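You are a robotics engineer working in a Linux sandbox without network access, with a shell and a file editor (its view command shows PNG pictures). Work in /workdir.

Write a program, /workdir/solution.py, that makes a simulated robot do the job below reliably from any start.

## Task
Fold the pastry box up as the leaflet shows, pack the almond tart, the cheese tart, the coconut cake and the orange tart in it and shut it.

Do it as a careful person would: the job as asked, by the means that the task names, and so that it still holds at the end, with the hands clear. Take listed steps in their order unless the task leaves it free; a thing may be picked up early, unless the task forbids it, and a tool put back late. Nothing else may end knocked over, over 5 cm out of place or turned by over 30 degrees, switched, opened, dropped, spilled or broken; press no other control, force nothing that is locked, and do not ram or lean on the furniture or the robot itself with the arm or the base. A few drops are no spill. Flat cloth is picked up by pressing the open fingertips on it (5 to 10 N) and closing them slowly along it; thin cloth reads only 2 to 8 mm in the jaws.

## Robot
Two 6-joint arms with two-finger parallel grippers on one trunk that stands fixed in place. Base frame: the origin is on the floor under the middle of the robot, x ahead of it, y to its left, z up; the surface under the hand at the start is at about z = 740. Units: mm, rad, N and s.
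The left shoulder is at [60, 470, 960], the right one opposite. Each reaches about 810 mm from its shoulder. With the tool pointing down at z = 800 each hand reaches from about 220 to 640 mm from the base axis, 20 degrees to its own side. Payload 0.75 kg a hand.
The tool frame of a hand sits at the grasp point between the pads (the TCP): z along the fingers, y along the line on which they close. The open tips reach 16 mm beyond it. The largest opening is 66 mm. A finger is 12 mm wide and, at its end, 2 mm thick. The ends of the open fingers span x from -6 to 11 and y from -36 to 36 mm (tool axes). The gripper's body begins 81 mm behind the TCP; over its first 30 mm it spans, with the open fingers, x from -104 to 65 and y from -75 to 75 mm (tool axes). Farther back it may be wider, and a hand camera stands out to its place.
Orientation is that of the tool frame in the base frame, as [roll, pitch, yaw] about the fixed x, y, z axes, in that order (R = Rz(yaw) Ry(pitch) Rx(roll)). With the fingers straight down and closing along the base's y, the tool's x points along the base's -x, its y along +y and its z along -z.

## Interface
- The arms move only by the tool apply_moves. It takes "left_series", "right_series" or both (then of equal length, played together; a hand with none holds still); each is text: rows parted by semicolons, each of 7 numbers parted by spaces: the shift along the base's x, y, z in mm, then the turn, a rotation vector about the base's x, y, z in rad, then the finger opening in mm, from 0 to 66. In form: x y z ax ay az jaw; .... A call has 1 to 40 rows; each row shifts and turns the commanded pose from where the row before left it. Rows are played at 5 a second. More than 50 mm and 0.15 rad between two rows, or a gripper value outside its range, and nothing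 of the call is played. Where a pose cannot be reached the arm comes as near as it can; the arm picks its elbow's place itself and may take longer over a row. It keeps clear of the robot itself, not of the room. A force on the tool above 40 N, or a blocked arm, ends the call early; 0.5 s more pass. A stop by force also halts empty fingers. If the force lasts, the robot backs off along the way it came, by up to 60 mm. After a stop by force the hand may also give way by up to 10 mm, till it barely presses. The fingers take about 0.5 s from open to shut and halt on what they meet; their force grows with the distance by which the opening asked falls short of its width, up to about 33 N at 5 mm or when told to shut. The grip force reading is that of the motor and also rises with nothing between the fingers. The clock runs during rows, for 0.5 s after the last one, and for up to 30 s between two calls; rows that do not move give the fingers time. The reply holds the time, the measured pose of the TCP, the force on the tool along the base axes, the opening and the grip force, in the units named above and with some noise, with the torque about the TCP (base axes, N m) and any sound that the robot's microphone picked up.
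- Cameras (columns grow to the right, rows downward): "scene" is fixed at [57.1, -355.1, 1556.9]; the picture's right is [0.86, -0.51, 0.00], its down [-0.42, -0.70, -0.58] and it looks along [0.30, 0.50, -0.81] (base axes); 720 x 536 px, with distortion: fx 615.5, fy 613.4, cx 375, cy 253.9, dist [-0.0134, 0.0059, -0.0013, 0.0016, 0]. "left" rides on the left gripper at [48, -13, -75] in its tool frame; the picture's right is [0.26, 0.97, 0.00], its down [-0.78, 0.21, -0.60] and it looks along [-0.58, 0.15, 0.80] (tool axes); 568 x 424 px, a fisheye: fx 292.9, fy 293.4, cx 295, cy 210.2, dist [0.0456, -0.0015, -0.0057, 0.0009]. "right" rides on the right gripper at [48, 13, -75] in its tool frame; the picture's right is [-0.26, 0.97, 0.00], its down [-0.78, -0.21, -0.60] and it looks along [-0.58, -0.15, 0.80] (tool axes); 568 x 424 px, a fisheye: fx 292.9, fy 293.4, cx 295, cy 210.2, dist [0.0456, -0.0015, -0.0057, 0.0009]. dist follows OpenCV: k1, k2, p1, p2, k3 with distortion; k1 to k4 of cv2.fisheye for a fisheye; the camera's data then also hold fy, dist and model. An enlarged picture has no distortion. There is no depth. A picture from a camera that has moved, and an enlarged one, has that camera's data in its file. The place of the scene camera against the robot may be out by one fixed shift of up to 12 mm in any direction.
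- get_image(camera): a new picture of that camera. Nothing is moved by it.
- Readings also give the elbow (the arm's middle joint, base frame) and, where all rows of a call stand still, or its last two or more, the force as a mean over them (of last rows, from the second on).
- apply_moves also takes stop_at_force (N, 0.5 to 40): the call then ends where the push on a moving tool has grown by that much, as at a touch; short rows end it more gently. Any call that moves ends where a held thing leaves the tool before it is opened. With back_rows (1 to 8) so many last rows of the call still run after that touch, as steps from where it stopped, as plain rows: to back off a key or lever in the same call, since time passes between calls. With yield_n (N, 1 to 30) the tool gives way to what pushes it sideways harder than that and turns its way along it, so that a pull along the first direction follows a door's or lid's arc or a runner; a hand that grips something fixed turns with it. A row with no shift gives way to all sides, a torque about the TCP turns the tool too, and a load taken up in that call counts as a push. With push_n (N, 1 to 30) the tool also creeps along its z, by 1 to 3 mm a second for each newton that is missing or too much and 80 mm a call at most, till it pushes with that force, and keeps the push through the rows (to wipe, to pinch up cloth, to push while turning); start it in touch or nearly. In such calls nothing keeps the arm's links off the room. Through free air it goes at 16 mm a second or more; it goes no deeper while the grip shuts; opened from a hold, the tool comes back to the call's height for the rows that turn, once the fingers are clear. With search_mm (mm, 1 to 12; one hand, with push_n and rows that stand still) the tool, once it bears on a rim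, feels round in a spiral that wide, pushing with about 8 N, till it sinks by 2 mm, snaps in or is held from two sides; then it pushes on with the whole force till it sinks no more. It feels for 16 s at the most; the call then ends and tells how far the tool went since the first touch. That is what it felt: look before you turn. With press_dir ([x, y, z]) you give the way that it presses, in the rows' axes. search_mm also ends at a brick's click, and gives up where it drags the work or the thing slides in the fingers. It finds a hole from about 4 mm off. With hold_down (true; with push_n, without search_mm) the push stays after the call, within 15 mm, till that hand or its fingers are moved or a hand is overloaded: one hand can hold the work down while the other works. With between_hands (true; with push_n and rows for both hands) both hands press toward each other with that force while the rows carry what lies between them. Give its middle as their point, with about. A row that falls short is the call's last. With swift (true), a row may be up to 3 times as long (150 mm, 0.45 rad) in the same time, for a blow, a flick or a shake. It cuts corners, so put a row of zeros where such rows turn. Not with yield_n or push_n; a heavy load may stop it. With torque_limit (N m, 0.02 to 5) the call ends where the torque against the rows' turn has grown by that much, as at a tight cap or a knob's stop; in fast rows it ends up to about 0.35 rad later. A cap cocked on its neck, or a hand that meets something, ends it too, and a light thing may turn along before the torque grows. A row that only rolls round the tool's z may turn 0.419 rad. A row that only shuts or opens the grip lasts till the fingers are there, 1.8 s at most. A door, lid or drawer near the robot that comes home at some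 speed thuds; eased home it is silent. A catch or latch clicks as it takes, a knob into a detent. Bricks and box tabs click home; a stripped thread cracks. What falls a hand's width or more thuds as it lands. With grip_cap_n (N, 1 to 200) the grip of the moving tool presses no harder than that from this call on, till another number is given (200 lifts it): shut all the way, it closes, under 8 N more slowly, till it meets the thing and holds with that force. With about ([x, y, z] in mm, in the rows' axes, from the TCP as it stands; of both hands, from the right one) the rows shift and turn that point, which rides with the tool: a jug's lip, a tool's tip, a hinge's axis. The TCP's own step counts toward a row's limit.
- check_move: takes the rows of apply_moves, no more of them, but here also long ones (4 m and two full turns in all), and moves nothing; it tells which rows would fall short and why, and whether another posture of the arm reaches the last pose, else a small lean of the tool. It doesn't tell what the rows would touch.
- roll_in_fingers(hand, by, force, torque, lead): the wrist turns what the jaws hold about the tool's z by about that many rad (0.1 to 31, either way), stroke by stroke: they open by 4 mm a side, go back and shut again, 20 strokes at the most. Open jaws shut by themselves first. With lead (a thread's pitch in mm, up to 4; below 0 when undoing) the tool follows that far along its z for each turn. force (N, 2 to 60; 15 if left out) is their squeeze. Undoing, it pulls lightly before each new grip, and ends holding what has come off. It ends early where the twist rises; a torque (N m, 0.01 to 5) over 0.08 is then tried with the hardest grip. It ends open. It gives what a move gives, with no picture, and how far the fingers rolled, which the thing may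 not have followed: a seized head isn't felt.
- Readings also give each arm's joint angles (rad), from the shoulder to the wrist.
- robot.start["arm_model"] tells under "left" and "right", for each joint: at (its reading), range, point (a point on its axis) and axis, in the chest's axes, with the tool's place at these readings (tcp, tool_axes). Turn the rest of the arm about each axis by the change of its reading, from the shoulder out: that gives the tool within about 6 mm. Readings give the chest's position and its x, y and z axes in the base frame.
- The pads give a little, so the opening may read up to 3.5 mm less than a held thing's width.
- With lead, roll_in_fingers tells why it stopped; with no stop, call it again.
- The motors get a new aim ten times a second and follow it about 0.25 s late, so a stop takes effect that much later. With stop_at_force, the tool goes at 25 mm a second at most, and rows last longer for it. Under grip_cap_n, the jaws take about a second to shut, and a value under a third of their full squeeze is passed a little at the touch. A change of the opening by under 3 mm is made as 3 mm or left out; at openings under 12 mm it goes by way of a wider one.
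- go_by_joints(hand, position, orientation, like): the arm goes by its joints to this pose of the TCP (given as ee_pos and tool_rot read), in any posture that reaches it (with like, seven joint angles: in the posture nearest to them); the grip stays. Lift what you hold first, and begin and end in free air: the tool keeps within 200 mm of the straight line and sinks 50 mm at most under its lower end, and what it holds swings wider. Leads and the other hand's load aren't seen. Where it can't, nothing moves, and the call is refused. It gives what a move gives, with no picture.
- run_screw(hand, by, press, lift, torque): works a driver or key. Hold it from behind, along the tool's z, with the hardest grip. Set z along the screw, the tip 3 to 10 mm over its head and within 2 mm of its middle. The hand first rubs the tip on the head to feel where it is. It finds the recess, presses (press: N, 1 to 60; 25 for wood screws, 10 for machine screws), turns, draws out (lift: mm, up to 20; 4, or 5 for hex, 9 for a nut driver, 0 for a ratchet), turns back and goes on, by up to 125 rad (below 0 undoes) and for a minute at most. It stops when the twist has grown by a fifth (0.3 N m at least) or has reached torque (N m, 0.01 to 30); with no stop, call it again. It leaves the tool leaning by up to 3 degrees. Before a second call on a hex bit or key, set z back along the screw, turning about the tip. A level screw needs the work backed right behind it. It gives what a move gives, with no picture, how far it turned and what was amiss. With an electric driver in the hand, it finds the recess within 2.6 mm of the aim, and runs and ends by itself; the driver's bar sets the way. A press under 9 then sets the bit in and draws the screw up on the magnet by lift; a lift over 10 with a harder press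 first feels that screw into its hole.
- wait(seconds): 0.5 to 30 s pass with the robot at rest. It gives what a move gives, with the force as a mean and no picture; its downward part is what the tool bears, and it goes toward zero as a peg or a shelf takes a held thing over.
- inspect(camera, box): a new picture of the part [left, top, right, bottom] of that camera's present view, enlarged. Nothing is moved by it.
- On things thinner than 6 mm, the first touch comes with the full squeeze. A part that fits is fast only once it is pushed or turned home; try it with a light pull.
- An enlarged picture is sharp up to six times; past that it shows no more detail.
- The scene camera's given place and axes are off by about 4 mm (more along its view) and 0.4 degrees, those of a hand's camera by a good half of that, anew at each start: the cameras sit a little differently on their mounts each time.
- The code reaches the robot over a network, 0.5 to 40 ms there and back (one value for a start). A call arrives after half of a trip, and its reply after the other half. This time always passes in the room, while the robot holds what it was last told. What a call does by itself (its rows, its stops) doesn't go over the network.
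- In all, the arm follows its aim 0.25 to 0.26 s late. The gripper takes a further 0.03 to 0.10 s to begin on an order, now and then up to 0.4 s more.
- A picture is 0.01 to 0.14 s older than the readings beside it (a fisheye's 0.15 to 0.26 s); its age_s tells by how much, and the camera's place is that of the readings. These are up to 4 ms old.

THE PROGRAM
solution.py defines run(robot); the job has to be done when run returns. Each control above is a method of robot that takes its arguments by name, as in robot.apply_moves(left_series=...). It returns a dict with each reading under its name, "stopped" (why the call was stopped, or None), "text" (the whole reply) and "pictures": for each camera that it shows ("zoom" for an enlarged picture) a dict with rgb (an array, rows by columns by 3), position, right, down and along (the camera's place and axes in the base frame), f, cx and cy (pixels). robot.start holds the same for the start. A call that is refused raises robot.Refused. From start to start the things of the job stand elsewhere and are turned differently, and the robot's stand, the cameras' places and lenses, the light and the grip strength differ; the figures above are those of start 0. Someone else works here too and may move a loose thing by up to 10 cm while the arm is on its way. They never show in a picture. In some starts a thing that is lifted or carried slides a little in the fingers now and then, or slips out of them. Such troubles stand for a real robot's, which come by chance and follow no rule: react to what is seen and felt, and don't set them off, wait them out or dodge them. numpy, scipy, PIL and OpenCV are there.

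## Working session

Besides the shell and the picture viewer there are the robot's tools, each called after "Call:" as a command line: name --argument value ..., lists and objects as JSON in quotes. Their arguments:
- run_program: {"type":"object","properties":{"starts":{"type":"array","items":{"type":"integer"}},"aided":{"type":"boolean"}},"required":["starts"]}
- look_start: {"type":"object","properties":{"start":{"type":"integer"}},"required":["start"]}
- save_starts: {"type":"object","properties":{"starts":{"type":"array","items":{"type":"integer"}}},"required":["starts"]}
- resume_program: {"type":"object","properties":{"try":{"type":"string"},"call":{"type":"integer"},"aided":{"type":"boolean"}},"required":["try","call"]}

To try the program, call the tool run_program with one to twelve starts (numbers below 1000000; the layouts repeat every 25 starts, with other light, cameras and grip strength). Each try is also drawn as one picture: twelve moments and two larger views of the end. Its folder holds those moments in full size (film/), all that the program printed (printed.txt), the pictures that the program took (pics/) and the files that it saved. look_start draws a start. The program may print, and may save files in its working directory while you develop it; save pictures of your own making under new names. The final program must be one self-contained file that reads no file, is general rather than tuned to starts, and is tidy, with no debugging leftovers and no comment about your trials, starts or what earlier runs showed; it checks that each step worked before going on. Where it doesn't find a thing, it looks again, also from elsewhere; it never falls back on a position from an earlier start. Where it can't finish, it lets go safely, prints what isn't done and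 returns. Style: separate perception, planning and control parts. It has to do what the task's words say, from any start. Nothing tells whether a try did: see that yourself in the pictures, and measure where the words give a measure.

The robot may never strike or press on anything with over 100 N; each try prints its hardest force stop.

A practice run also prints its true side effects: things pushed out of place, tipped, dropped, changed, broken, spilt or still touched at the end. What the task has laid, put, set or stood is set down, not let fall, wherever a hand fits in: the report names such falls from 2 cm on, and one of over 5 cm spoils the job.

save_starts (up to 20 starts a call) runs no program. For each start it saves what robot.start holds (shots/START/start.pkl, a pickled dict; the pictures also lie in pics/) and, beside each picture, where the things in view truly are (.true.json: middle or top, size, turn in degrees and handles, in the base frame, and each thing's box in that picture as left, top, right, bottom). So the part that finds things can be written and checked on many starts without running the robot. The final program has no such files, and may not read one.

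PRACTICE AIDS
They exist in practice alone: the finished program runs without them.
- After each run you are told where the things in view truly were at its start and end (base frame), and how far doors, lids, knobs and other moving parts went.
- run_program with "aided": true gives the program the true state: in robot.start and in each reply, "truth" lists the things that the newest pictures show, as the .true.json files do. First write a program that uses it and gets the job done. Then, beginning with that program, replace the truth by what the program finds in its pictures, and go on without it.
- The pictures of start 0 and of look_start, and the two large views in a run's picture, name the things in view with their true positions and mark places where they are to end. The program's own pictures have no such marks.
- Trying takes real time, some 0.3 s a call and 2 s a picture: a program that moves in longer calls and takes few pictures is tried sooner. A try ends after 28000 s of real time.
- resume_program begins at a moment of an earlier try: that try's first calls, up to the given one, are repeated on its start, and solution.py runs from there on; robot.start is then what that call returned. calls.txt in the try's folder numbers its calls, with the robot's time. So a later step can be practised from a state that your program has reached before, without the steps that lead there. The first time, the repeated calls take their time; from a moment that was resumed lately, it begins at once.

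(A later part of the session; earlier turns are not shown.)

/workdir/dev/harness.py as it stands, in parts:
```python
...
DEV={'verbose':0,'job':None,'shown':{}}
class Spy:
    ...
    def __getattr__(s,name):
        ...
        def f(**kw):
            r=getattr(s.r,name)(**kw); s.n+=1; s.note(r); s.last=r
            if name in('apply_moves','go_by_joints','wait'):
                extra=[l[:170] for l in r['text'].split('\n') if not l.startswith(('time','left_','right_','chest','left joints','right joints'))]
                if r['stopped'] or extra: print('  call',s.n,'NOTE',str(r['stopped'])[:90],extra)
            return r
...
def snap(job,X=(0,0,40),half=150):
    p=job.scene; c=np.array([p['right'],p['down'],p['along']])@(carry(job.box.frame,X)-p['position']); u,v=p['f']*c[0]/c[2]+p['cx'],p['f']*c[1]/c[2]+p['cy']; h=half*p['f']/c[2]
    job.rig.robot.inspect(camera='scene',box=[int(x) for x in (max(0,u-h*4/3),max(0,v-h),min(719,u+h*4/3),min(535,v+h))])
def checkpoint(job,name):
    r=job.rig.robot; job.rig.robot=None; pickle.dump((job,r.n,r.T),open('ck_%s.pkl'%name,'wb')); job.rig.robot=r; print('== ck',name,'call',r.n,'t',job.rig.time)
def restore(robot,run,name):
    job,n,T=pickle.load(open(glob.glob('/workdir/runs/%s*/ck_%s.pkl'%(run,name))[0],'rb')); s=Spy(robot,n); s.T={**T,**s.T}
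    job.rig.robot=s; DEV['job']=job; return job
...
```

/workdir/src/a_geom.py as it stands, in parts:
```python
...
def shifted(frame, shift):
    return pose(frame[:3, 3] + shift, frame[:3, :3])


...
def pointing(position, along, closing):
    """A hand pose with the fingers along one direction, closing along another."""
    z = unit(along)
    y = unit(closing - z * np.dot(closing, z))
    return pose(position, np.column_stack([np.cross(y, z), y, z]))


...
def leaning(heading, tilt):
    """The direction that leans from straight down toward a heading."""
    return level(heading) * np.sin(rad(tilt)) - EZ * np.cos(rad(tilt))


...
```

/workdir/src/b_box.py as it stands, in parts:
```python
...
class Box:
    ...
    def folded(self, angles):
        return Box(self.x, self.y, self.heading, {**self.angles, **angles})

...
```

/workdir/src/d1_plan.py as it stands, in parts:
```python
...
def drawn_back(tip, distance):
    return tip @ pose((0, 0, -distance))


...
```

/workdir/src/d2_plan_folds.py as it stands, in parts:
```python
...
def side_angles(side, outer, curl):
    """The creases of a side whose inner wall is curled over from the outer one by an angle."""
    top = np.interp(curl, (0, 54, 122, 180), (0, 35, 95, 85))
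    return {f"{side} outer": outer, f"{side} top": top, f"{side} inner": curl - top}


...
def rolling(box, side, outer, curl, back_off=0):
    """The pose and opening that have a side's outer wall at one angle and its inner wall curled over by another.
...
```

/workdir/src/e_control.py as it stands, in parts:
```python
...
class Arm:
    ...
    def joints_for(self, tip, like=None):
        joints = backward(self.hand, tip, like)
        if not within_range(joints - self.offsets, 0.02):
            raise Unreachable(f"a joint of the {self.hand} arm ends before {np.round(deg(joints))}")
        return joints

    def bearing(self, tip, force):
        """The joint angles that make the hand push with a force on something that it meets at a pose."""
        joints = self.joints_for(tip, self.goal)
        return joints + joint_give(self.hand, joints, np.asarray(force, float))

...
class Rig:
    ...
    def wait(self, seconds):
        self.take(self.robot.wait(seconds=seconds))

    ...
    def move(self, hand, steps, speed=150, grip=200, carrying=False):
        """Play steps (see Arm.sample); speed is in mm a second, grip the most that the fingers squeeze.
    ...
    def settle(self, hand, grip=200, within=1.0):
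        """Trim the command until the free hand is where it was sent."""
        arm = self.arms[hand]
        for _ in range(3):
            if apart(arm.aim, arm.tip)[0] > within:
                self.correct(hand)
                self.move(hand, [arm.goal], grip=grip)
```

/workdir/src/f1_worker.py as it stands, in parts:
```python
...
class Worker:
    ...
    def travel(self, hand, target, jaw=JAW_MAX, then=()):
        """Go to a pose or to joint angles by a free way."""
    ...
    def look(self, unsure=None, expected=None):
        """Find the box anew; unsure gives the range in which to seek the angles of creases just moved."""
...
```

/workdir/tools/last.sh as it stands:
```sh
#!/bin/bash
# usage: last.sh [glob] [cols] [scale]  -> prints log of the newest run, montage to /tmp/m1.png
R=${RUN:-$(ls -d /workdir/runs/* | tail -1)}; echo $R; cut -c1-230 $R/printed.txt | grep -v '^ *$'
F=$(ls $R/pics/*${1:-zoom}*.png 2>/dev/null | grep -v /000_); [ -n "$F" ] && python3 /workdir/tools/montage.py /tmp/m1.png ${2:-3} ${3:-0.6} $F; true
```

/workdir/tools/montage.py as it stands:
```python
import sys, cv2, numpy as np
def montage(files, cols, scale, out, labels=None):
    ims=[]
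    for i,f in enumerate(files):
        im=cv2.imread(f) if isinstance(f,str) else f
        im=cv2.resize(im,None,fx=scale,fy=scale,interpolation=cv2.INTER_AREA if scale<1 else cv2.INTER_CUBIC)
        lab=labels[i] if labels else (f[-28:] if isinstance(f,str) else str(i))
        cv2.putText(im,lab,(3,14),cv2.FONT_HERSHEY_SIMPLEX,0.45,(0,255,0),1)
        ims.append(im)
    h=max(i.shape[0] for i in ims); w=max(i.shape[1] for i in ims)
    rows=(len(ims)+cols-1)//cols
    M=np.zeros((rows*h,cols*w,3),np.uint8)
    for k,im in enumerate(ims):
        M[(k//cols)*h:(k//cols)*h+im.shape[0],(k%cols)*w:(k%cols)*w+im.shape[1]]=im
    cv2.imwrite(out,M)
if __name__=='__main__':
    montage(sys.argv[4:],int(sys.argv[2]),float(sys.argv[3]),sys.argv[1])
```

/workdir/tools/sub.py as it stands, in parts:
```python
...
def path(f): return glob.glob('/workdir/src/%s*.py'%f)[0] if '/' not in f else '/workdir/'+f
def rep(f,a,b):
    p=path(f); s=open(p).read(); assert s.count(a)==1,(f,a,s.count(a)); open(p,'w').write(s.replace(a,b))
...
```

Call:
resume_program --try "044_start3" --call 228 --aided true

```text
start 3: the program ran to its end; ended at 482 s after 11 calls; force stops 0; side effects: pastry box right inner is still touched; picture: runs/047_start3/film.png
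truly, at the start (base frame, mm): pastry box middle [356.0, 138.0, 741.0], turned -75.0 degrees; almond tart middle [341.0, -297.0, 755.0], turned 82.0 degrees; pastry box inside top [360.0, 139.0, 743.0], turned -75.0 degrees; cheese tart middle [430.0, -310.0, 755.0], turned 122.0 degrees; coconut cake middle [355.0, -198.0, 755.0], turned 162.0 degrees; orange tart middle [444.0, -211.0, 755.0], turned -158.0 degrees; small baking tray middle [392.0, -254.0, 745.0], turned -8.0 degrees; red staff t-shirt middle [438.0, -487.0, 784.0], its own corners (two of the hem, then the upper outer ends) [[429.0, -393.0, 744.0], [457.0, -497.0, 742.0], [308.0, -406.0, 752.0], [497.0, -417.0, 741.0]], the middle of its top edge [405.0, -598.0, 745.0], 12% lying open; pastry box right front ear middle [293.0, -3.0, 741.0], turned to -0.0 degrees (shut 90.0, open 0.0); pastry box front wall middle [262.0, 113.0, 741.0], turned to 0.0 degrees (shut 90.0, open 0.0); pastry box right outer wall middle [387.0, 18.0, 741.0], turned to 0.0 degrees (shut 90.0, open 0.0); pastry box right wall top middle [396.0, -15.0, 741.0], turned to 0.0 degrees (shut 90.0, open 0.0); pastry box right inner wall middle [404.0, -47.0, 741.0], turned to 0.0 degrees (shut 90.0, open 0.0); pastry box right back ear middle [479.0, 46.0, 741.0], turned to 0.0 degrees (shut 90.0, open 0.0); pastry box left front ear middle [233.0, 229.0, 741.0], turned to -0.0 degrees (shut 90.0, open 0.0); pastry box back wall middle [450.0, 162.0, 741.0], turned to -0.0 degrees (shut 90.0, open 0.0)
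truly, at the end (base frame, mm): pastry box middle [368.0, 277.0, 742.0], turned -109.0 degrees; almond tart middle [341.0, -297.0, 755.0], turned 82.0 degrees; pastry box inside top [372.0, 276.0, 743.0], turned -109.0 degrees; cheese tart middle [430.0, -310.0, 755.0], turned 122.0 degrees; coconut cake middle [355.0, -198.0, 755.0], turned 162.0 degrees; orange tart middle [444.0, -211.0, 755.0], turned -158.0 degrees; pastry box left front ear middle [360.0, 375.0, 773.0], turned to 89.6 degrees (shut 90.0, open 0.0); pastry box right inner wall middle [307.0, 96.0, 741.0], turned to 0.2 degrees (shut 90.0, open 0.0); pastry box left outer wall middle [398.0, 366.0, 772.0], turned to 89.6 degrees (shut 90.0, open 0.0); pastry box left inner wall middle [396.0, 359.0, 774.0], turned to 100.2 degrees (shut 90.0, open 0.0); pastry box right wall top middle [317.0, 128.0, 741.0], turned to -0.2 degrees (shut 90.0, open 0.0); pastry box left wall top middle [397.0, 363.0, 803.0], turned to 79.0 degrees (shut 90.0, open 0.0); pastry box left back ear middle [434.0, 350.0, 773.0], turned to 89.6 degrees (shut 90.0, open 0.0); pastry box right outer wall middle [328.0, 160.0, 742.0], turned to -0.0 degrees (shut 90.0, open 0.0); pastry box front wall middle [303.0, 299.0, 772.0], turned to 86.1 degrees (shut 90.0, open 0.0); pastry box right back ear middle [401.0, 140.0, 770.0], turned to -11.9 degrees (shut 90.0, open 0.0)
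truly, parts that move: pastry box right front ear turns from 90 (shut) to 0 (open) degrees: -0 at the start, -25.5 to -0 on the way, -25.5 at the end; pastry box front wall turns from 90 (shut) to 0 (open) degrees: 0 at the start, 0 to 86.1 on the way, 86.1 at the end; pastry box right outer wall turns from 90 (shut) to 0 (open) degrees: 0 at the start, -0.5 to 0 on the way, -0 at the end; pastry box right wall top turns from 90 (shut) to 0 (open) degrees: 0 at the start, -0.2 to 0.1 on the way, -0.2 at the end; pastry box right inner wall turns from 90 (shut) to 0 (open) degrees: 0 at the start, 0 to 0.4 on the way, 0.2 at the end; pastry box right back ear turns from 90 (shut) to 0 (open) degrees: 0 at the start, -11.9 to 0 on the way, -11.9 at the end; pastry box left front ear turns from 90 (shut) to 0 (open) degrees: -0 at the start, -0 to 90 on the way, 89.6 at the end; pastry box back wall turns from 90 (shut) to 0 (open) degrees: -0 at the start, -0 to -0 on the way, -0 at the end
```

```bash
cd /workdir && tools/last.sh '' 3 0.7
```

```text
/workdir/runs/047_start3
  234 l [-27 80 14] e[-2 0 2] F7 j31.3 box=(369,277,742,-19,0) F=86.1 B=88.5 lid=6.1 LF=89.9 RF=-25.5 LB=89.9 RB=-11.9 Lo=90.3 Lt=98.7 Li=58.8 Rw=-1.4
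== ck c call 234 t 477.2
  235 l [-28 89 17] e[-3 -0 1] F7 j8.4 Lt=70.8 Li=109.3
  236 wait l [-28 89 18] e[-3 -1 2] F5 j8.2 
  237 l [-27 89 15] e[-2 -1 5] F24 j8.4 Lt=72.9 Li=107.2
== ck d call 237 t 481.1
  238 l [-31 90 10] e[-6 -0 -1] F5 j50.2 Lt=79.0 Li=100.2
```

```bash
cd /workdir
cat > solution.py <<'E'
import sys; sys.path.insert(0,'/workdir/dev')
from harness import *
@guarded
def run(robot):
    job=restore(robot,'047','c'); rig=job.rig; DEV['verbose']=1
    R=lambda *a: rolling(job.box,'left',*a)
    t,j=R(90,180); t[2,3]=job.left.tip[2,3]
    rig.move('left',[(shifted(t,2*EZ),0),0,0],30); print(list(rig.robot.last), rig.robot.last['text'][:60], '...', rig.robot.last['text'][-120:])
    rig.move('left',[20,35,drawn_back(t,70)])
    job.box=job.box.folded(side_angles('left',90,180))
    ridge=job.box.frame@pointing((-20,87.5,64),leaning(0,14),EY)
    rig.move('left',[(shifted(ridge,10*EZ),0)]); rig.settle('left')
    rig.move('left',[ridge,job.left.bearing(ridge,-12*EZ)],30); rig.wait(3); snap(job,(0,90,40),80)
    rig.move('left',[shifted(ridge,50*EZ)]); snap(job,(0,90,40),80)
    tip=job.right.tip; rig.move('right',[job.right.joints_for(tip),shifted(tip,80*EZ)],80); job.travel('right',PARKED['right'])
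    job.look()
    checkpoint(job,'e')
E
```

```text
(no output)
```

Call:
resume_program --try "047_start3" --call 234 --aided true

```text
start 3: the program ran to its end; ended at 500 s after 17 calls; force stops 0; side effects: none; picture: runs/048_start3/film.png
truly, at the start (base frame, mm): pastry box middle [356.0, 138.0, 741.0], turned -75.0 degrees; almond tart middle [341.0, -297.0, 755.0], turned 82.0 degrees; pastry box inside top [360.0, 139.0, 743.0], turned -75.0 degrees; cheese tart middle [430.0, -310.0, 755.0], turned 122.0 degrees; coconut cake middle [355.0, -198.0, 755.0], turned 162.0 degrees; orange tart middle [444.0, -211.0, 755.0], turned -158.0 degrees; small baking tray middle [392.0, -254.0, 745.0], turned -8.0 degrees; red staff t-shirt middle [438.0, -487.0, 784.0], its own corners (two of the hem, then the upper outer ends) [[429.0, -393.0, 744.0], [457.0, -497.0, 742.0], [308.0, -406.0, 752.0], [497.0, -417.0, 741.0]], the middle of its top edge [405.0, -598.0, 745.0], 12% lying open; pastry box right front ear middle [293.0, -3.0, 741.0], turned to -0.0 degrees (shut 90.0, open 0.0); pastry box front wall middle [262.0, 113.0, 741.0], turned to 0.0 degrees (shut 90.0, open 0.0); pastry box right outer wall middle [387.0, 18.0, 741.0], turned to 0.0 degrees (shut 90.0, open 0.0); pastry box right wall top middle [396.0, -15.0, 741.0], turned to 0.0 degrees (shut 90.0, open 0.0); pastry box right inner wall middle [404.0, -47.0, 741.0], turned to 0.0 degrees (shut 90.0, open 0.0); pastry box right back ear middle [479.0, 46.0, 741.0], turned to 0.0 degrees (shut 90.0, open 0.0); pastry box left front ear middle [233.0, 229.0, 741.0], turned to -0.0 degrees (shut 90.0, open 0.0); pastry box back wall middle [450.0, 162.0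, 741.0], turned to -0.0 degrees (shut 90.0, open 0.0)
truly, at the end (base frame, mm): pastry box middle [368.0, 276.0, 741.0], turned -109.0 degrees; almond tart middle [341.0, -297.0, 755.0], turned 82.0 degrees; pastry box inside top [372.0, 275.0, 743.0], turned -109.0 degrees; cheese tart middle [430.0, -310.0, 755.0], turned 122.0 degrees; coconut cake middle [355.0, -198.0, 755.0], turned 162.0 degrees; orange tart middle [444.0, -211.0, 755.0], turned -158.0 degrees; pastry box left wall top middle [397.0, 362.0, 804.0], turned to 69.7 degrees (shut 90.0, open 0.0); pastry box left front ear middle [361.0, 374.0, 773.0], turned to 89.6 degrees (shut 90.0, open 0.0); pastry box left lid wing middle [466.0, 353.0, 869.0], turned to -0.0 degrees (shut 90.0, open 0.0); pastry box left inner wall middle [396.0, 358.0, 775.0], turned to 108.6 degrees (shut 90.0, open 0.0); pastry box left outer wall middle [398.0, 365.0, 772.0], turned to 89.8 degrees (shut 90.0, open 0.0); pastry box tuck flap middle [430.0, 255.0, 959.0], turned to -0.8 degrees (shut 90.0, open 0.0); pastry box front wall middle [303.0, 298.0, 772.0], turned to 86.1 degrees (shut 90.0, open 0.0); pastry box left back ear middle [434.0, 349.0, 773.0], turned to 89.6 degrees (shut 90.0, open 0.0); pastry box lid middle [433.0, 254.0, 867.0], turned to 5.8 degrees (shut 90.0, open 0.0); pastry box back wall middle [433.0, 254.0, 772.0], turned to 86.3 degrees (shut 90.0, open 0.0)
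truly, parts that move: pastry box right front ear turns from 90 (shut) to 0 (open) degrees: -0 at the start, -25.5 to -0 on the way, -25.5 at the end; pastry box front wall turns from 90 (shut) to 0 (open) degrees: 0 at the start, 0 to 86.1 on the way, 86.1 at the end; pastry box right outer wall turns from 90 (shut) to 0 (open) degrees: 0 at the start, -0.5 to 0.3 on the way, 0 at the end; pastry box right wall top turns from 90 (shut) to 0 (open) degrees: 0 at the start, -0.2 to 0 on the way, -0.1 at the end; pastry box right inner wall turns from 90 (shut) to 0 (open) degrees: 0 at the start, 0 to 0.3 on the way, 0.1 at the end; pastry box right back ear turns from 90 (shut) to 0 (open) degrees: 0 at the start, -11.9 to 0 on the way, -11.9 at the end; pastry box left front ear turns from 90 (shut) to 0 (open) degrees: -0 at the start, -0 to 90 on the way, 89.6 at the end; pastry box back wall turns from 90 (shut) to 0 (open) degrees: -0 at the start, -0 to 86.3 on the way, 86.3 at the end
```

```bash
cd /workdir && tools/last.sh '' 2 0.8
```

```text
/workdir/runs/048_start3
  235 l [-27 89 17] e[-2 -1 2] F7 j8.5 box=(368,277,742,-19,0) F=86.1 B=88.5 lid=6.1 LF=89.6 RF=-25.5 LB=89.6 RB=-11.9 Lo=89.9 Lt=71.0 Li=109.1 Rw=-1.4
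['stopped', 'text', 'time', 'left_ee_pos', 'left_tool_rot', 'left_contact_force', 'left_mean force', 'left_ft_torque', 'left_opening', 'left_finger_force', 'left_joint angles', 'left_elbow', 'right_ee_pos', 'right_tool_rot', 'righ
left_ee_pos: [370.3, 368.6, 775.6]
left_tool_rot ... 2.967]
chest position: [-0.1, -0.1, 960.0]
chest axes: [[1.0, 0.0, 0.0003], [0.0, 1.0, 0.0001], [-0.0003, -0.0001, 1.0]]
  236 l [-44 93 81] e[-3 3 -1] F10 j35.1 Lt=69.6
  237 l [-23 90 76] e[-3 2 2] F9 j0.0 
  238 l [-19 88 74] e[1 1 0] F9 j0.0 
  239 l [-20 88 66] e[11 0 10] F23 j0.0 
  240 wait l [-21 87 66] e[10 -0 10] F22 j0.0 
  242 l [-21 87 112] e[-1 -0 -2] F8 j0.0 
  244 r [-1 -196 85] e[-1 -1 2] F9 j66.0 
  251 LOOK 0.77 [365.3 274.8 -18.7] [368. 276. -19.] F=86 B=88(86) lid=1(6) LF=87(90) RF=-23(-26) LB=91 RB=-14(-12) Lo=90 Lt=84(70) Li=95(109) 0.4s
== ck e call 251 t 500.2
```

```bash
cd /workdir && python3 tools/montage.py /tmp/m1.png 2 0.85 runs/048_start3/pics/*zoom.png; tail -22 runs/048_start3/calls.txt | cut -c1-150 | head -8
```

```text
230 471.0 s apply_moves
231 472.9 s apply_moves
232 474.9 s apply_moves
233 476.0 s apply_moves
234 477.2 s apply_moves
235 478.8 s apply_moves
236 480.3 s apply_moves
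237 481.5 s apply_moves
```

View /tmp/m1.png

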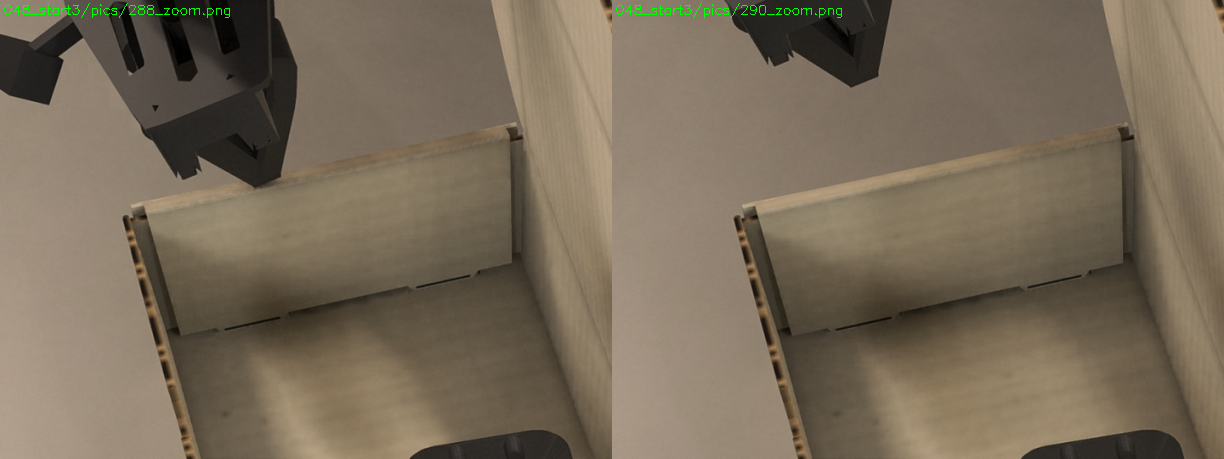

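```bash
cd /workdir && sed -n 2p runs/048_start3/printed.txt | cut -c220-600
cat > /tmp/e.py <<'E'
from sub import *
rep('dev/harness.py',"if not l.startswith(('time','left_','right_','chest','left joints','right joints'))]","if not l.startswith(('time','left_','right_','chest','stop')) or re.search('click|thud|sound|heard',l)]")
E
tools/py /tmp/e.py
cat > solution.py <<'E'
import sys; sys.path.insert(0,'/workdir/dev')
from harness import *
@guarded
def run(robot):
    job=restore(robot,'047','c'); rig=job.rig; DEV['verbose']=1
    R=lambda *a: rolling(job.box,'left',*a)
    t,j=R(90,180); t[2,3]=job.left.tip[2,3]
    rig.move('left',[(shifted(t,2*EZ),0),0,0],30)
    rig.move('left',[shifted(t,-1*EZ),0],30,grip=5)
    rig.move('left',[shifted(t,-4*EZ),0],10,grip=3)
    rig.move('left',[shifted(t,-7*EZ),0],10,grip=3)
    rig.move('left',[20,35,drawn_back(t,70)])
    job.box=job.box.folded(side_angles('left',90,180))
    ridge=job.box.frame@pointing((-20,87,64),leaning(0,14),EY)
    rig.move('left',[(shifted(ridge,10*EZ),0)]); rig.settle('left')
    rig.move('left',[ridge,job.left.bearing(ridge,-12*EZ)],30); rig.wait(3)
    rig.move('left',[shifted(ridge,50*EZ)]); snap(job,(0,90,40),80)
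    tip=job.right.tip; rig.move('right',[job.right.joints_for(tip),shifted(tip,80*EZ)],80); job.travel('right',PARKED['right'])
    job.look()
    checkpoint(job,'e')
E
```

```text
rot', 'right_contact_force', 'right_mean force', 'right_ft_torque', 'right_opening', 'right_finger_force', 'right_joint angles', 'right_elbow', "left joints allow a turn about the tool's z of", 'chest position', 'chest axes', 'truth', 'pictures'] time: 478.8
```

Call:
resume_program --try "047_start3" --call 234 --aided true

```text
start 3: the program ran to its end; ended at 505 s after 20 calls; force stops 0; side effects: none; picture: runs/049_start3/film.png
truly, at the start (base frame, mm): pastry box middle [356.0, 138.0, 741.0], turned -75.0 degrees; almond tart middle [341.0, -297.0, 755.0], turned 82.0 degrees; pastry box inside top [360.0, 139.0, 743.0], turned -75.0 degrees; cheese tart middle [430.0, -310.0, 755.0], turned 122.0 degrees; coconut cake middle [355.0, -198.0, 755.0], turned 162.0 degrees; orange tart middle [444.0, -211.0, 755.0], turned -158.0 degrees; small baking tray middle [392.0, -254.0, 745.0], turned -8.0 degrees; red staff t-shirt middle [438.0, -487.0, 784.0], its own corners (two of the hem, then the upper outer ends) [[429.0, -393.0, 744.0], [457.0, -497.0, 742.0], [308.0, -406.0, 752.0], [497.0, -417.0, 741.0]], the middle of its top edge [405.0, -598.0, 745.0], 12% lying open; pastry box right front ear middle [293.0, -3.0, 741.0], turned to -0.0 degrees (shut 90.0, open 0.0); pastry box front wall middle [262.0, 113.0, 741.0], turned to 0.0 degrees (shut 90.0, open 0.0); pastry box right outer wall middle [387.0, 18.0, 741.0], turned to 0.0 degrees (shut 90.0, open 0.0); pastry box right wall top middle [396.0, -15.0, 741.0], turned to 0.0 degrees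 (shut 90.0, open 0.0); pastry box right inner wall middle [404.0, -47.0, 741.0], turned to 0.0 degrees (shut 90.0, open 0.0); pastry box right back ear middle [479.0, 46.0, 741.0], turned to 0.0 degrees (shut 90.0, open 0.0); pastry box left front ear middle [233.0, 229.0, 741.0], turned to -0.0 degrees (shut 90.0, open 0.0); pastry box back wall middle [450.0, 162.0, 741.0], turned to -0.0 degrees (shut 90.0, open 0.0)
truly, at the end (base frame, mm): pastry box middle [367.0, 278.0, 742.0], turned -108.0 degrees; almond tart middle [341.0, -297.0, 755.0], turned 82.0 degrees; pastry box inside top [371.0, 276.0, 743.0], turned -108.0 degrees; cheese tart middle [430.0, -310.0, 755.0], turned 122.0 degrees; coconut cake middle [355.0, -198.0, 755.0], turned 162.0 degrees; orange tart middle [444.0, -211.0, 755.0], turned -158.0 degrees; pastry box left wall top middle [396.0, 363.0, 802.0], turned to 94.8 degrees (shut 90.0, open 0.0); pastry box left front ear middle [360.0, 375.0, 772.0], turned to 89.6 degrees (shut 90.0, open 0.0); pastry box left lid wing middle [463.0, 356.0, 869.0], turned to -0.0 degrees (shut 90.0, open 0.0); pastry box tuck flap middle [427.0, 258.0, 959.0], turned to -0.8 degrees (shut 90.0, open 0.0); pastry box left outer wall middle [397.0, 367.0, 772.0], turned to 89.6 degrees (shut 90.0, open 0.0); pastry box left inner wall middle [394.0, 360.0, 772.0], turned to 84.5 degrees (shut 90.0, open 0.0); pastry box front wall middle [303.0, 299.0, 772.0], turned to 88.0 degrees (shut 90.0, open 0.0); pastry box lid middle [430.0, 257.0, 867.0], turned to 4.1 degrees (shut 90.0, open 0.0); pastry box left back ear middle [431.0, 351.0, 772.0], turned to 89.6 degrees (shut 90.0, open 0.0); pastry box back wall middle [431.0, 256.0, 772.0],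 turned to 88.0 degrees (shut 90.0, open 0.0)
truly, parts that move: pastry box right front ear turns from 90 (shut) to 0 (open) degrees: -0 at the start, -25.5 to -0 on the way, -25.5 at the end; pastry box front wall turns from 90 (shut) to 0 (open) degrees: 0 at the start, 0 to 88 on the way, 88 at the end; pastry box right outer wall turns from 90 (shut) to 0 (open) degrees: 0 at the start, -0.3 to 0 on the way, -0 at the end; pastry box right wall top turns from 90 (shut) to 0 (open) degrees: 0 at the start, -0.2 to 0.1 on the way, -0.2 at the end; pastry box right inner wall turns from 90 (shut) to 0 (open) degrees: 0 at the start, 0 to 0.4 on the way, 0.1 at the end; pastry box right back ear turns from 90 (shut) to 0 (open) degrees: 0 at the start, -11.9 to 0 on the way, -11.9 at the end; pastry box left front ear turns from 90 (shut) to 0 (open) degrees: -0 at the start, -0 to 89.9 on the way, 89.6 at the end; pastry box back wall turns from 90 (shut) to 0 (open) degrees: -0 at the start, -0 to 88 on the way, 88 at the end
```

```bash
cd /workdir && tools/last.sh zoom 2 0.8
```

```text
/workdir/runs/049_start3
  call 235 NOTE None ["left joints allow a turn about the tool's z of: [3.142, -2.967]"]
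  235 l [-28 89 17] e[-3 -0 1] F5 j8.4 box=(368,277,743,-19,0) F=86.1 B=88.5 lid=6.1 LF=89.6 RF=-25.5 LB=89.6 RB=-11.9 Lo=89.9 Lt=70.8 Li=109.3 Rw=-1.4
  call 236 NOTE None ["left joints allow a turn about the tool's z of: [3.142, -2.967]", 'heard: click, click']
  236 l [-27 89 15] e[-2 -0 2] F11 j9.2 Lt=80.2 Li=100.1
  call 237 NOTE None ["left joints allow a turn about the tool's z of: [3.142, -2.967]"]
  237 l [-29 89 9] e[-4 -1 -0] F8 j9.3 box=(368,277,741,-19,0) F=87.9
  call 238 NOTE None ["left joints allow a turn about the tool's z of: [3.142, -2.967]"]
  238 l [-29 89 7] e[-4 -1 0] F10 j9.3 
  call 239 NOTE None ["left joints allow a turn about the tool's z of: [3.142, -2.967]"]
  239 l [-45 92 80] e[-3 2 -1] F11 j34.9 Li=98.4
  call 240 NOTE None ["left joints allow a turn about the tool's z of: [3.142, -2.967]"]
  240 l [-20 88 77] e[0 1 3] F8 j0.0 
  call 241 NOTE None ["left joints allow a turn about the tool's z of: [3.142, -2.967]"]
  241 l [-19 87 75] e[1 0 1] F9 j0.0 
  call 242 NOTE None ["left joints allow a turn about the tool's z of: [3.142, -2.967]"]
  242 l [-20 87 74] e[0 0 0] F5 j0.0 
  call 243 NOTE None ["left joints allow a turn about the tool's z of: [3.142, -2.967]"]
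  243 l [-24 87 63] e[7 -0 7] F18 j0.0 Lt=94.4 Li=85.0
  244 wait l [-24 87 63] e[7 0 7] F20 j0.0 
  call 245 NOTE None ["left joints allow a turn about the tool's z of: [3.142, -2.967]"]
  245 l [-21 87 109] e[-1 -0 -5] F8 j0.0 
  call 247 NOTE None ["right joints allow a turn about the tool's z of: [3.142, -2.967]"]
  247 r [-1 -194 88] e[-0 0 4] F7 j66.0 lid=4.1
  call 248 NOTE None ["right joints allow a turn about the tool's z of: [2.967, -2.967]"]
  call 249 NOTE None ["left joints allow a turn about the tool's z of: [2.443, -3.491]"]
  call 252 NOTE None ["left joints allow a turn about the tool's z of: [2.269, -3.665]"]
  254 LOOK 0.84 [365.6 275.2 -18.4] [367. 278. -18.] F=86(88) B=89 lid=0(4) LF=87(90) RF=-24(-26) LB=91 RB=-13 Lo=89 Lt=84(95) Li=95(84) 0.4s
== ck e call 254 t 504.5
```

```bash
cd /workdir
sed -i "s/'chest','stop'))/'chest','stop','left joints','right joints'))/" dev/harness.py
grep -v '^ *$' runs/037_start3/printed.txt | cut -c1-190 | sed -n '/## 3/,$p' | grep -v '^==' | head -70
```

```text
## 3 squaring the back wall
  call 96 NOTE None ['the left forearm leant on something, up to 14 N']
  call 97 NOTE None ['the left forearm leant on something, up to 14 N']
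  97 l [35 24 39] e[4 2 3] F15 j0.0 box=(308,293,742,-7,0) B=132.9 RF=1.7 LB=1.7
  98 l [33 24 37] e[5 2 5] F13 j0.0 B=135.4 LB=-0.6
  99 wait l [32 24 37] e[5 2 5] F13 j0.0 RB=-1.8
    99 reached 140.5
  100 l [31 24 34] e[5 2 5] F10 j0.0 B=138.3 LB=-3.5 RB=-3.4
  101 wait l [29 24 34] e[4 2 4] F9 j0.0 LB=-7.7 RB=-6.9
    101 reached 145.5
  102 l [29 24 32] e[4 2 5] F15 j0.0 B=141.5 LB=-10.2 RB=-9.1
  103 wait l [27 24 31] e[3 2 4] F11 j0.0 B=143.1 LB=-16.4 RB=-14.5
    103 reached 149.5
  104 l [27 24 30] e[4 2 5] F14 j0.0 B=144.3 LB=-18.6 RB=-16.5
  105 wait l [26 24 29] e[3 2 4] F14 j0.0 B=145.7 LB=-22.9 RB=-20.8
    105 reached 152.0
  106 wait l [24 25 28] e[1 3 3] F11 j0.0 B=147.4 LB=-27.9 RB=-27.3
  107 l [59 23 51] e[-0 1 1] F11 j0.0 B=103.2 LB=-3.8 RB=-12.0
  108 l [87 22 46] e[1 0 -0] F16 j0.0 B=86.9
  109 l [122 226 52] e[-5 4 1] F19 j0.0 Lt=1.3
  118 LOOK 0.82 [305.2 290.6  -7.2] [308. 293.  -7.] B=84(87) lid=4(0) LB=0(-4) RB=-14(-12) 0.5s
## 4 making room for the front wall
  120 l [69 118 34] e[-1 2 1] F5 j29.7 
  121 l [69 117 33] e[-1 1 -0] F5 j1.9 B=84.5 LB=-0.4
  122 l [74 162 71] e[1 3 3] F8 j30.0 box=(371,291,742,-19,0) B=83.1
  128 LOOK 0.89 [368.5 290.1 -19.2] [371. 291. -19.] B=85(83) lid=-3(0) RB=-13 0.4s
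## 5 raising the front wall
  132 l [-92 129 6] e[-0 3 1] F10 j65.8 box=(370,289,742,-19,0)
  133 l [-92 116 8] e[-1 17 1] F18 j66.0 LF=1.4
  134 l [-89 80 53] e[-1 2 -1] F11 j65.8 LF=62.1
  135 l [-92 141 61] e[-0 1 -1] F5 j65.8 LF=27.8
  141 LOOK 0.89 [367.3 287.2 -19.2] [369. 288. -19.] B=86(83) lid=-3(0) LF=31(28) LB=2 RB=-13 0.4s
  143 l [-98 108 22] e[1 3 -0] F7 j55.9 
  144 l [-95 108 23] e[3 2 0] F8 j3.0 box=(370,287,741,-19,0) LF=51.0
  145 l [-96 107 23] e[3 2 0] F9 j2.2 
  149 l [-48 117 29] e[0 2 1] F11 j2.1 box=(375,286,743,-19,2) F=129.2 LF=-11.1
  150 wait l [-47 117 29] e[1 2 0] F8 j1.9 
  151 l [-78 174 77] e[-0 4 1] F8 j30.0 box=(372,287,741,-19,0) F=75.1 LF=3.1
  157 LOOK 0.83 [369.  285.9 -18.5] [372. 287. -19.] F=77(75) B=85(82) lid=-4(0) LF=3 RB=-13 0.4s
## 6 squaring the front wall
  161 l [-36 23 36] e[-5 1 1] F14 j0.0 box=(371,284,741,-19,0) F=136.2 LF=-0.7 RF=-42.4
  162 l [-32 23 33] e[-4 1 1] F19 j0.0 F=140.9 LF=-5.5 RF=-45.4
  163 wait l [-32 23 32] e[-4 1 0] F16 j0.0 LF=-13.6
    163 reached 147.5
  164 l [-30 23 30] e[-4 1 1] F17 j0.0 F=144.8 LF=-16.9 RF=-47.1
  165 wait l [-29 23 29] e[-4 1 0] F13 j0.0 LF=-23.0
    165 reached 151.5
  166 wait l [-28 23 29] e[-2 1 -0] F11 j0.0 F=146.6 LF=-25.8
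  167 l [-60 25 50] e[-1 3 -1] F10 j0.0 F=104.6 LF=-3.4 RF=-25.5
  168 l [-85 23 50] e[1 1 0] F10 j0.0 F=86.0
  169 l [-101 23 89] e[-2 1 4] F8 j0.0 
  178 LOOK 0.88 [371.  283.4 -18.6] [372. 285. -19.] F=87 B=86(82) lid=-4(0) LF=-4 RF=-26 RB=-11 0.4s
## 7 folding the left ears
  182 l [33 132 10] e[0 4 -2] F14 j0.0 box=(371,282,741,-19,0) LB=42.4
  183 l [15 97 11] e[-0 1 -1] F12 j0.0 LB=81.2
  184 l [25 62 13] e[0 2 1] F13 j0.0 B=81.7 LB=124.6
  185 l [38 49 13] e[-0 1 1] F11 j0.0 LB=149.2
  186 wait l [38 49 14] e[-0 1 2] F7 j0.0 
  187 l [13 162 74] e[3 -0 1] F7 j0.0 LB=88.9
  189 l [-72 123 36] e[-1 1 0] F6 j30.9 
  190 l [-72 122 35] e[-1 0 -1] F9 j1.9 
  191 l [-54 54 37] e[-0 -8 0] F15 j2.1 LF=150.2
  192 wait l [-54 54 38] e[-1 -8 0] F12 j2.1 F=84.7
  193 l [-40 89 97] e[-0 -1 -1] F7 j22.1 LF=89.7
  202 LOOK 0.89 [369.  278.9 -18.6] [370. 280. -19.] F=87 B=86(81) lid=-6(0) LF=90 RF=-26 LB=91(89) RB=-11 0.5s
```

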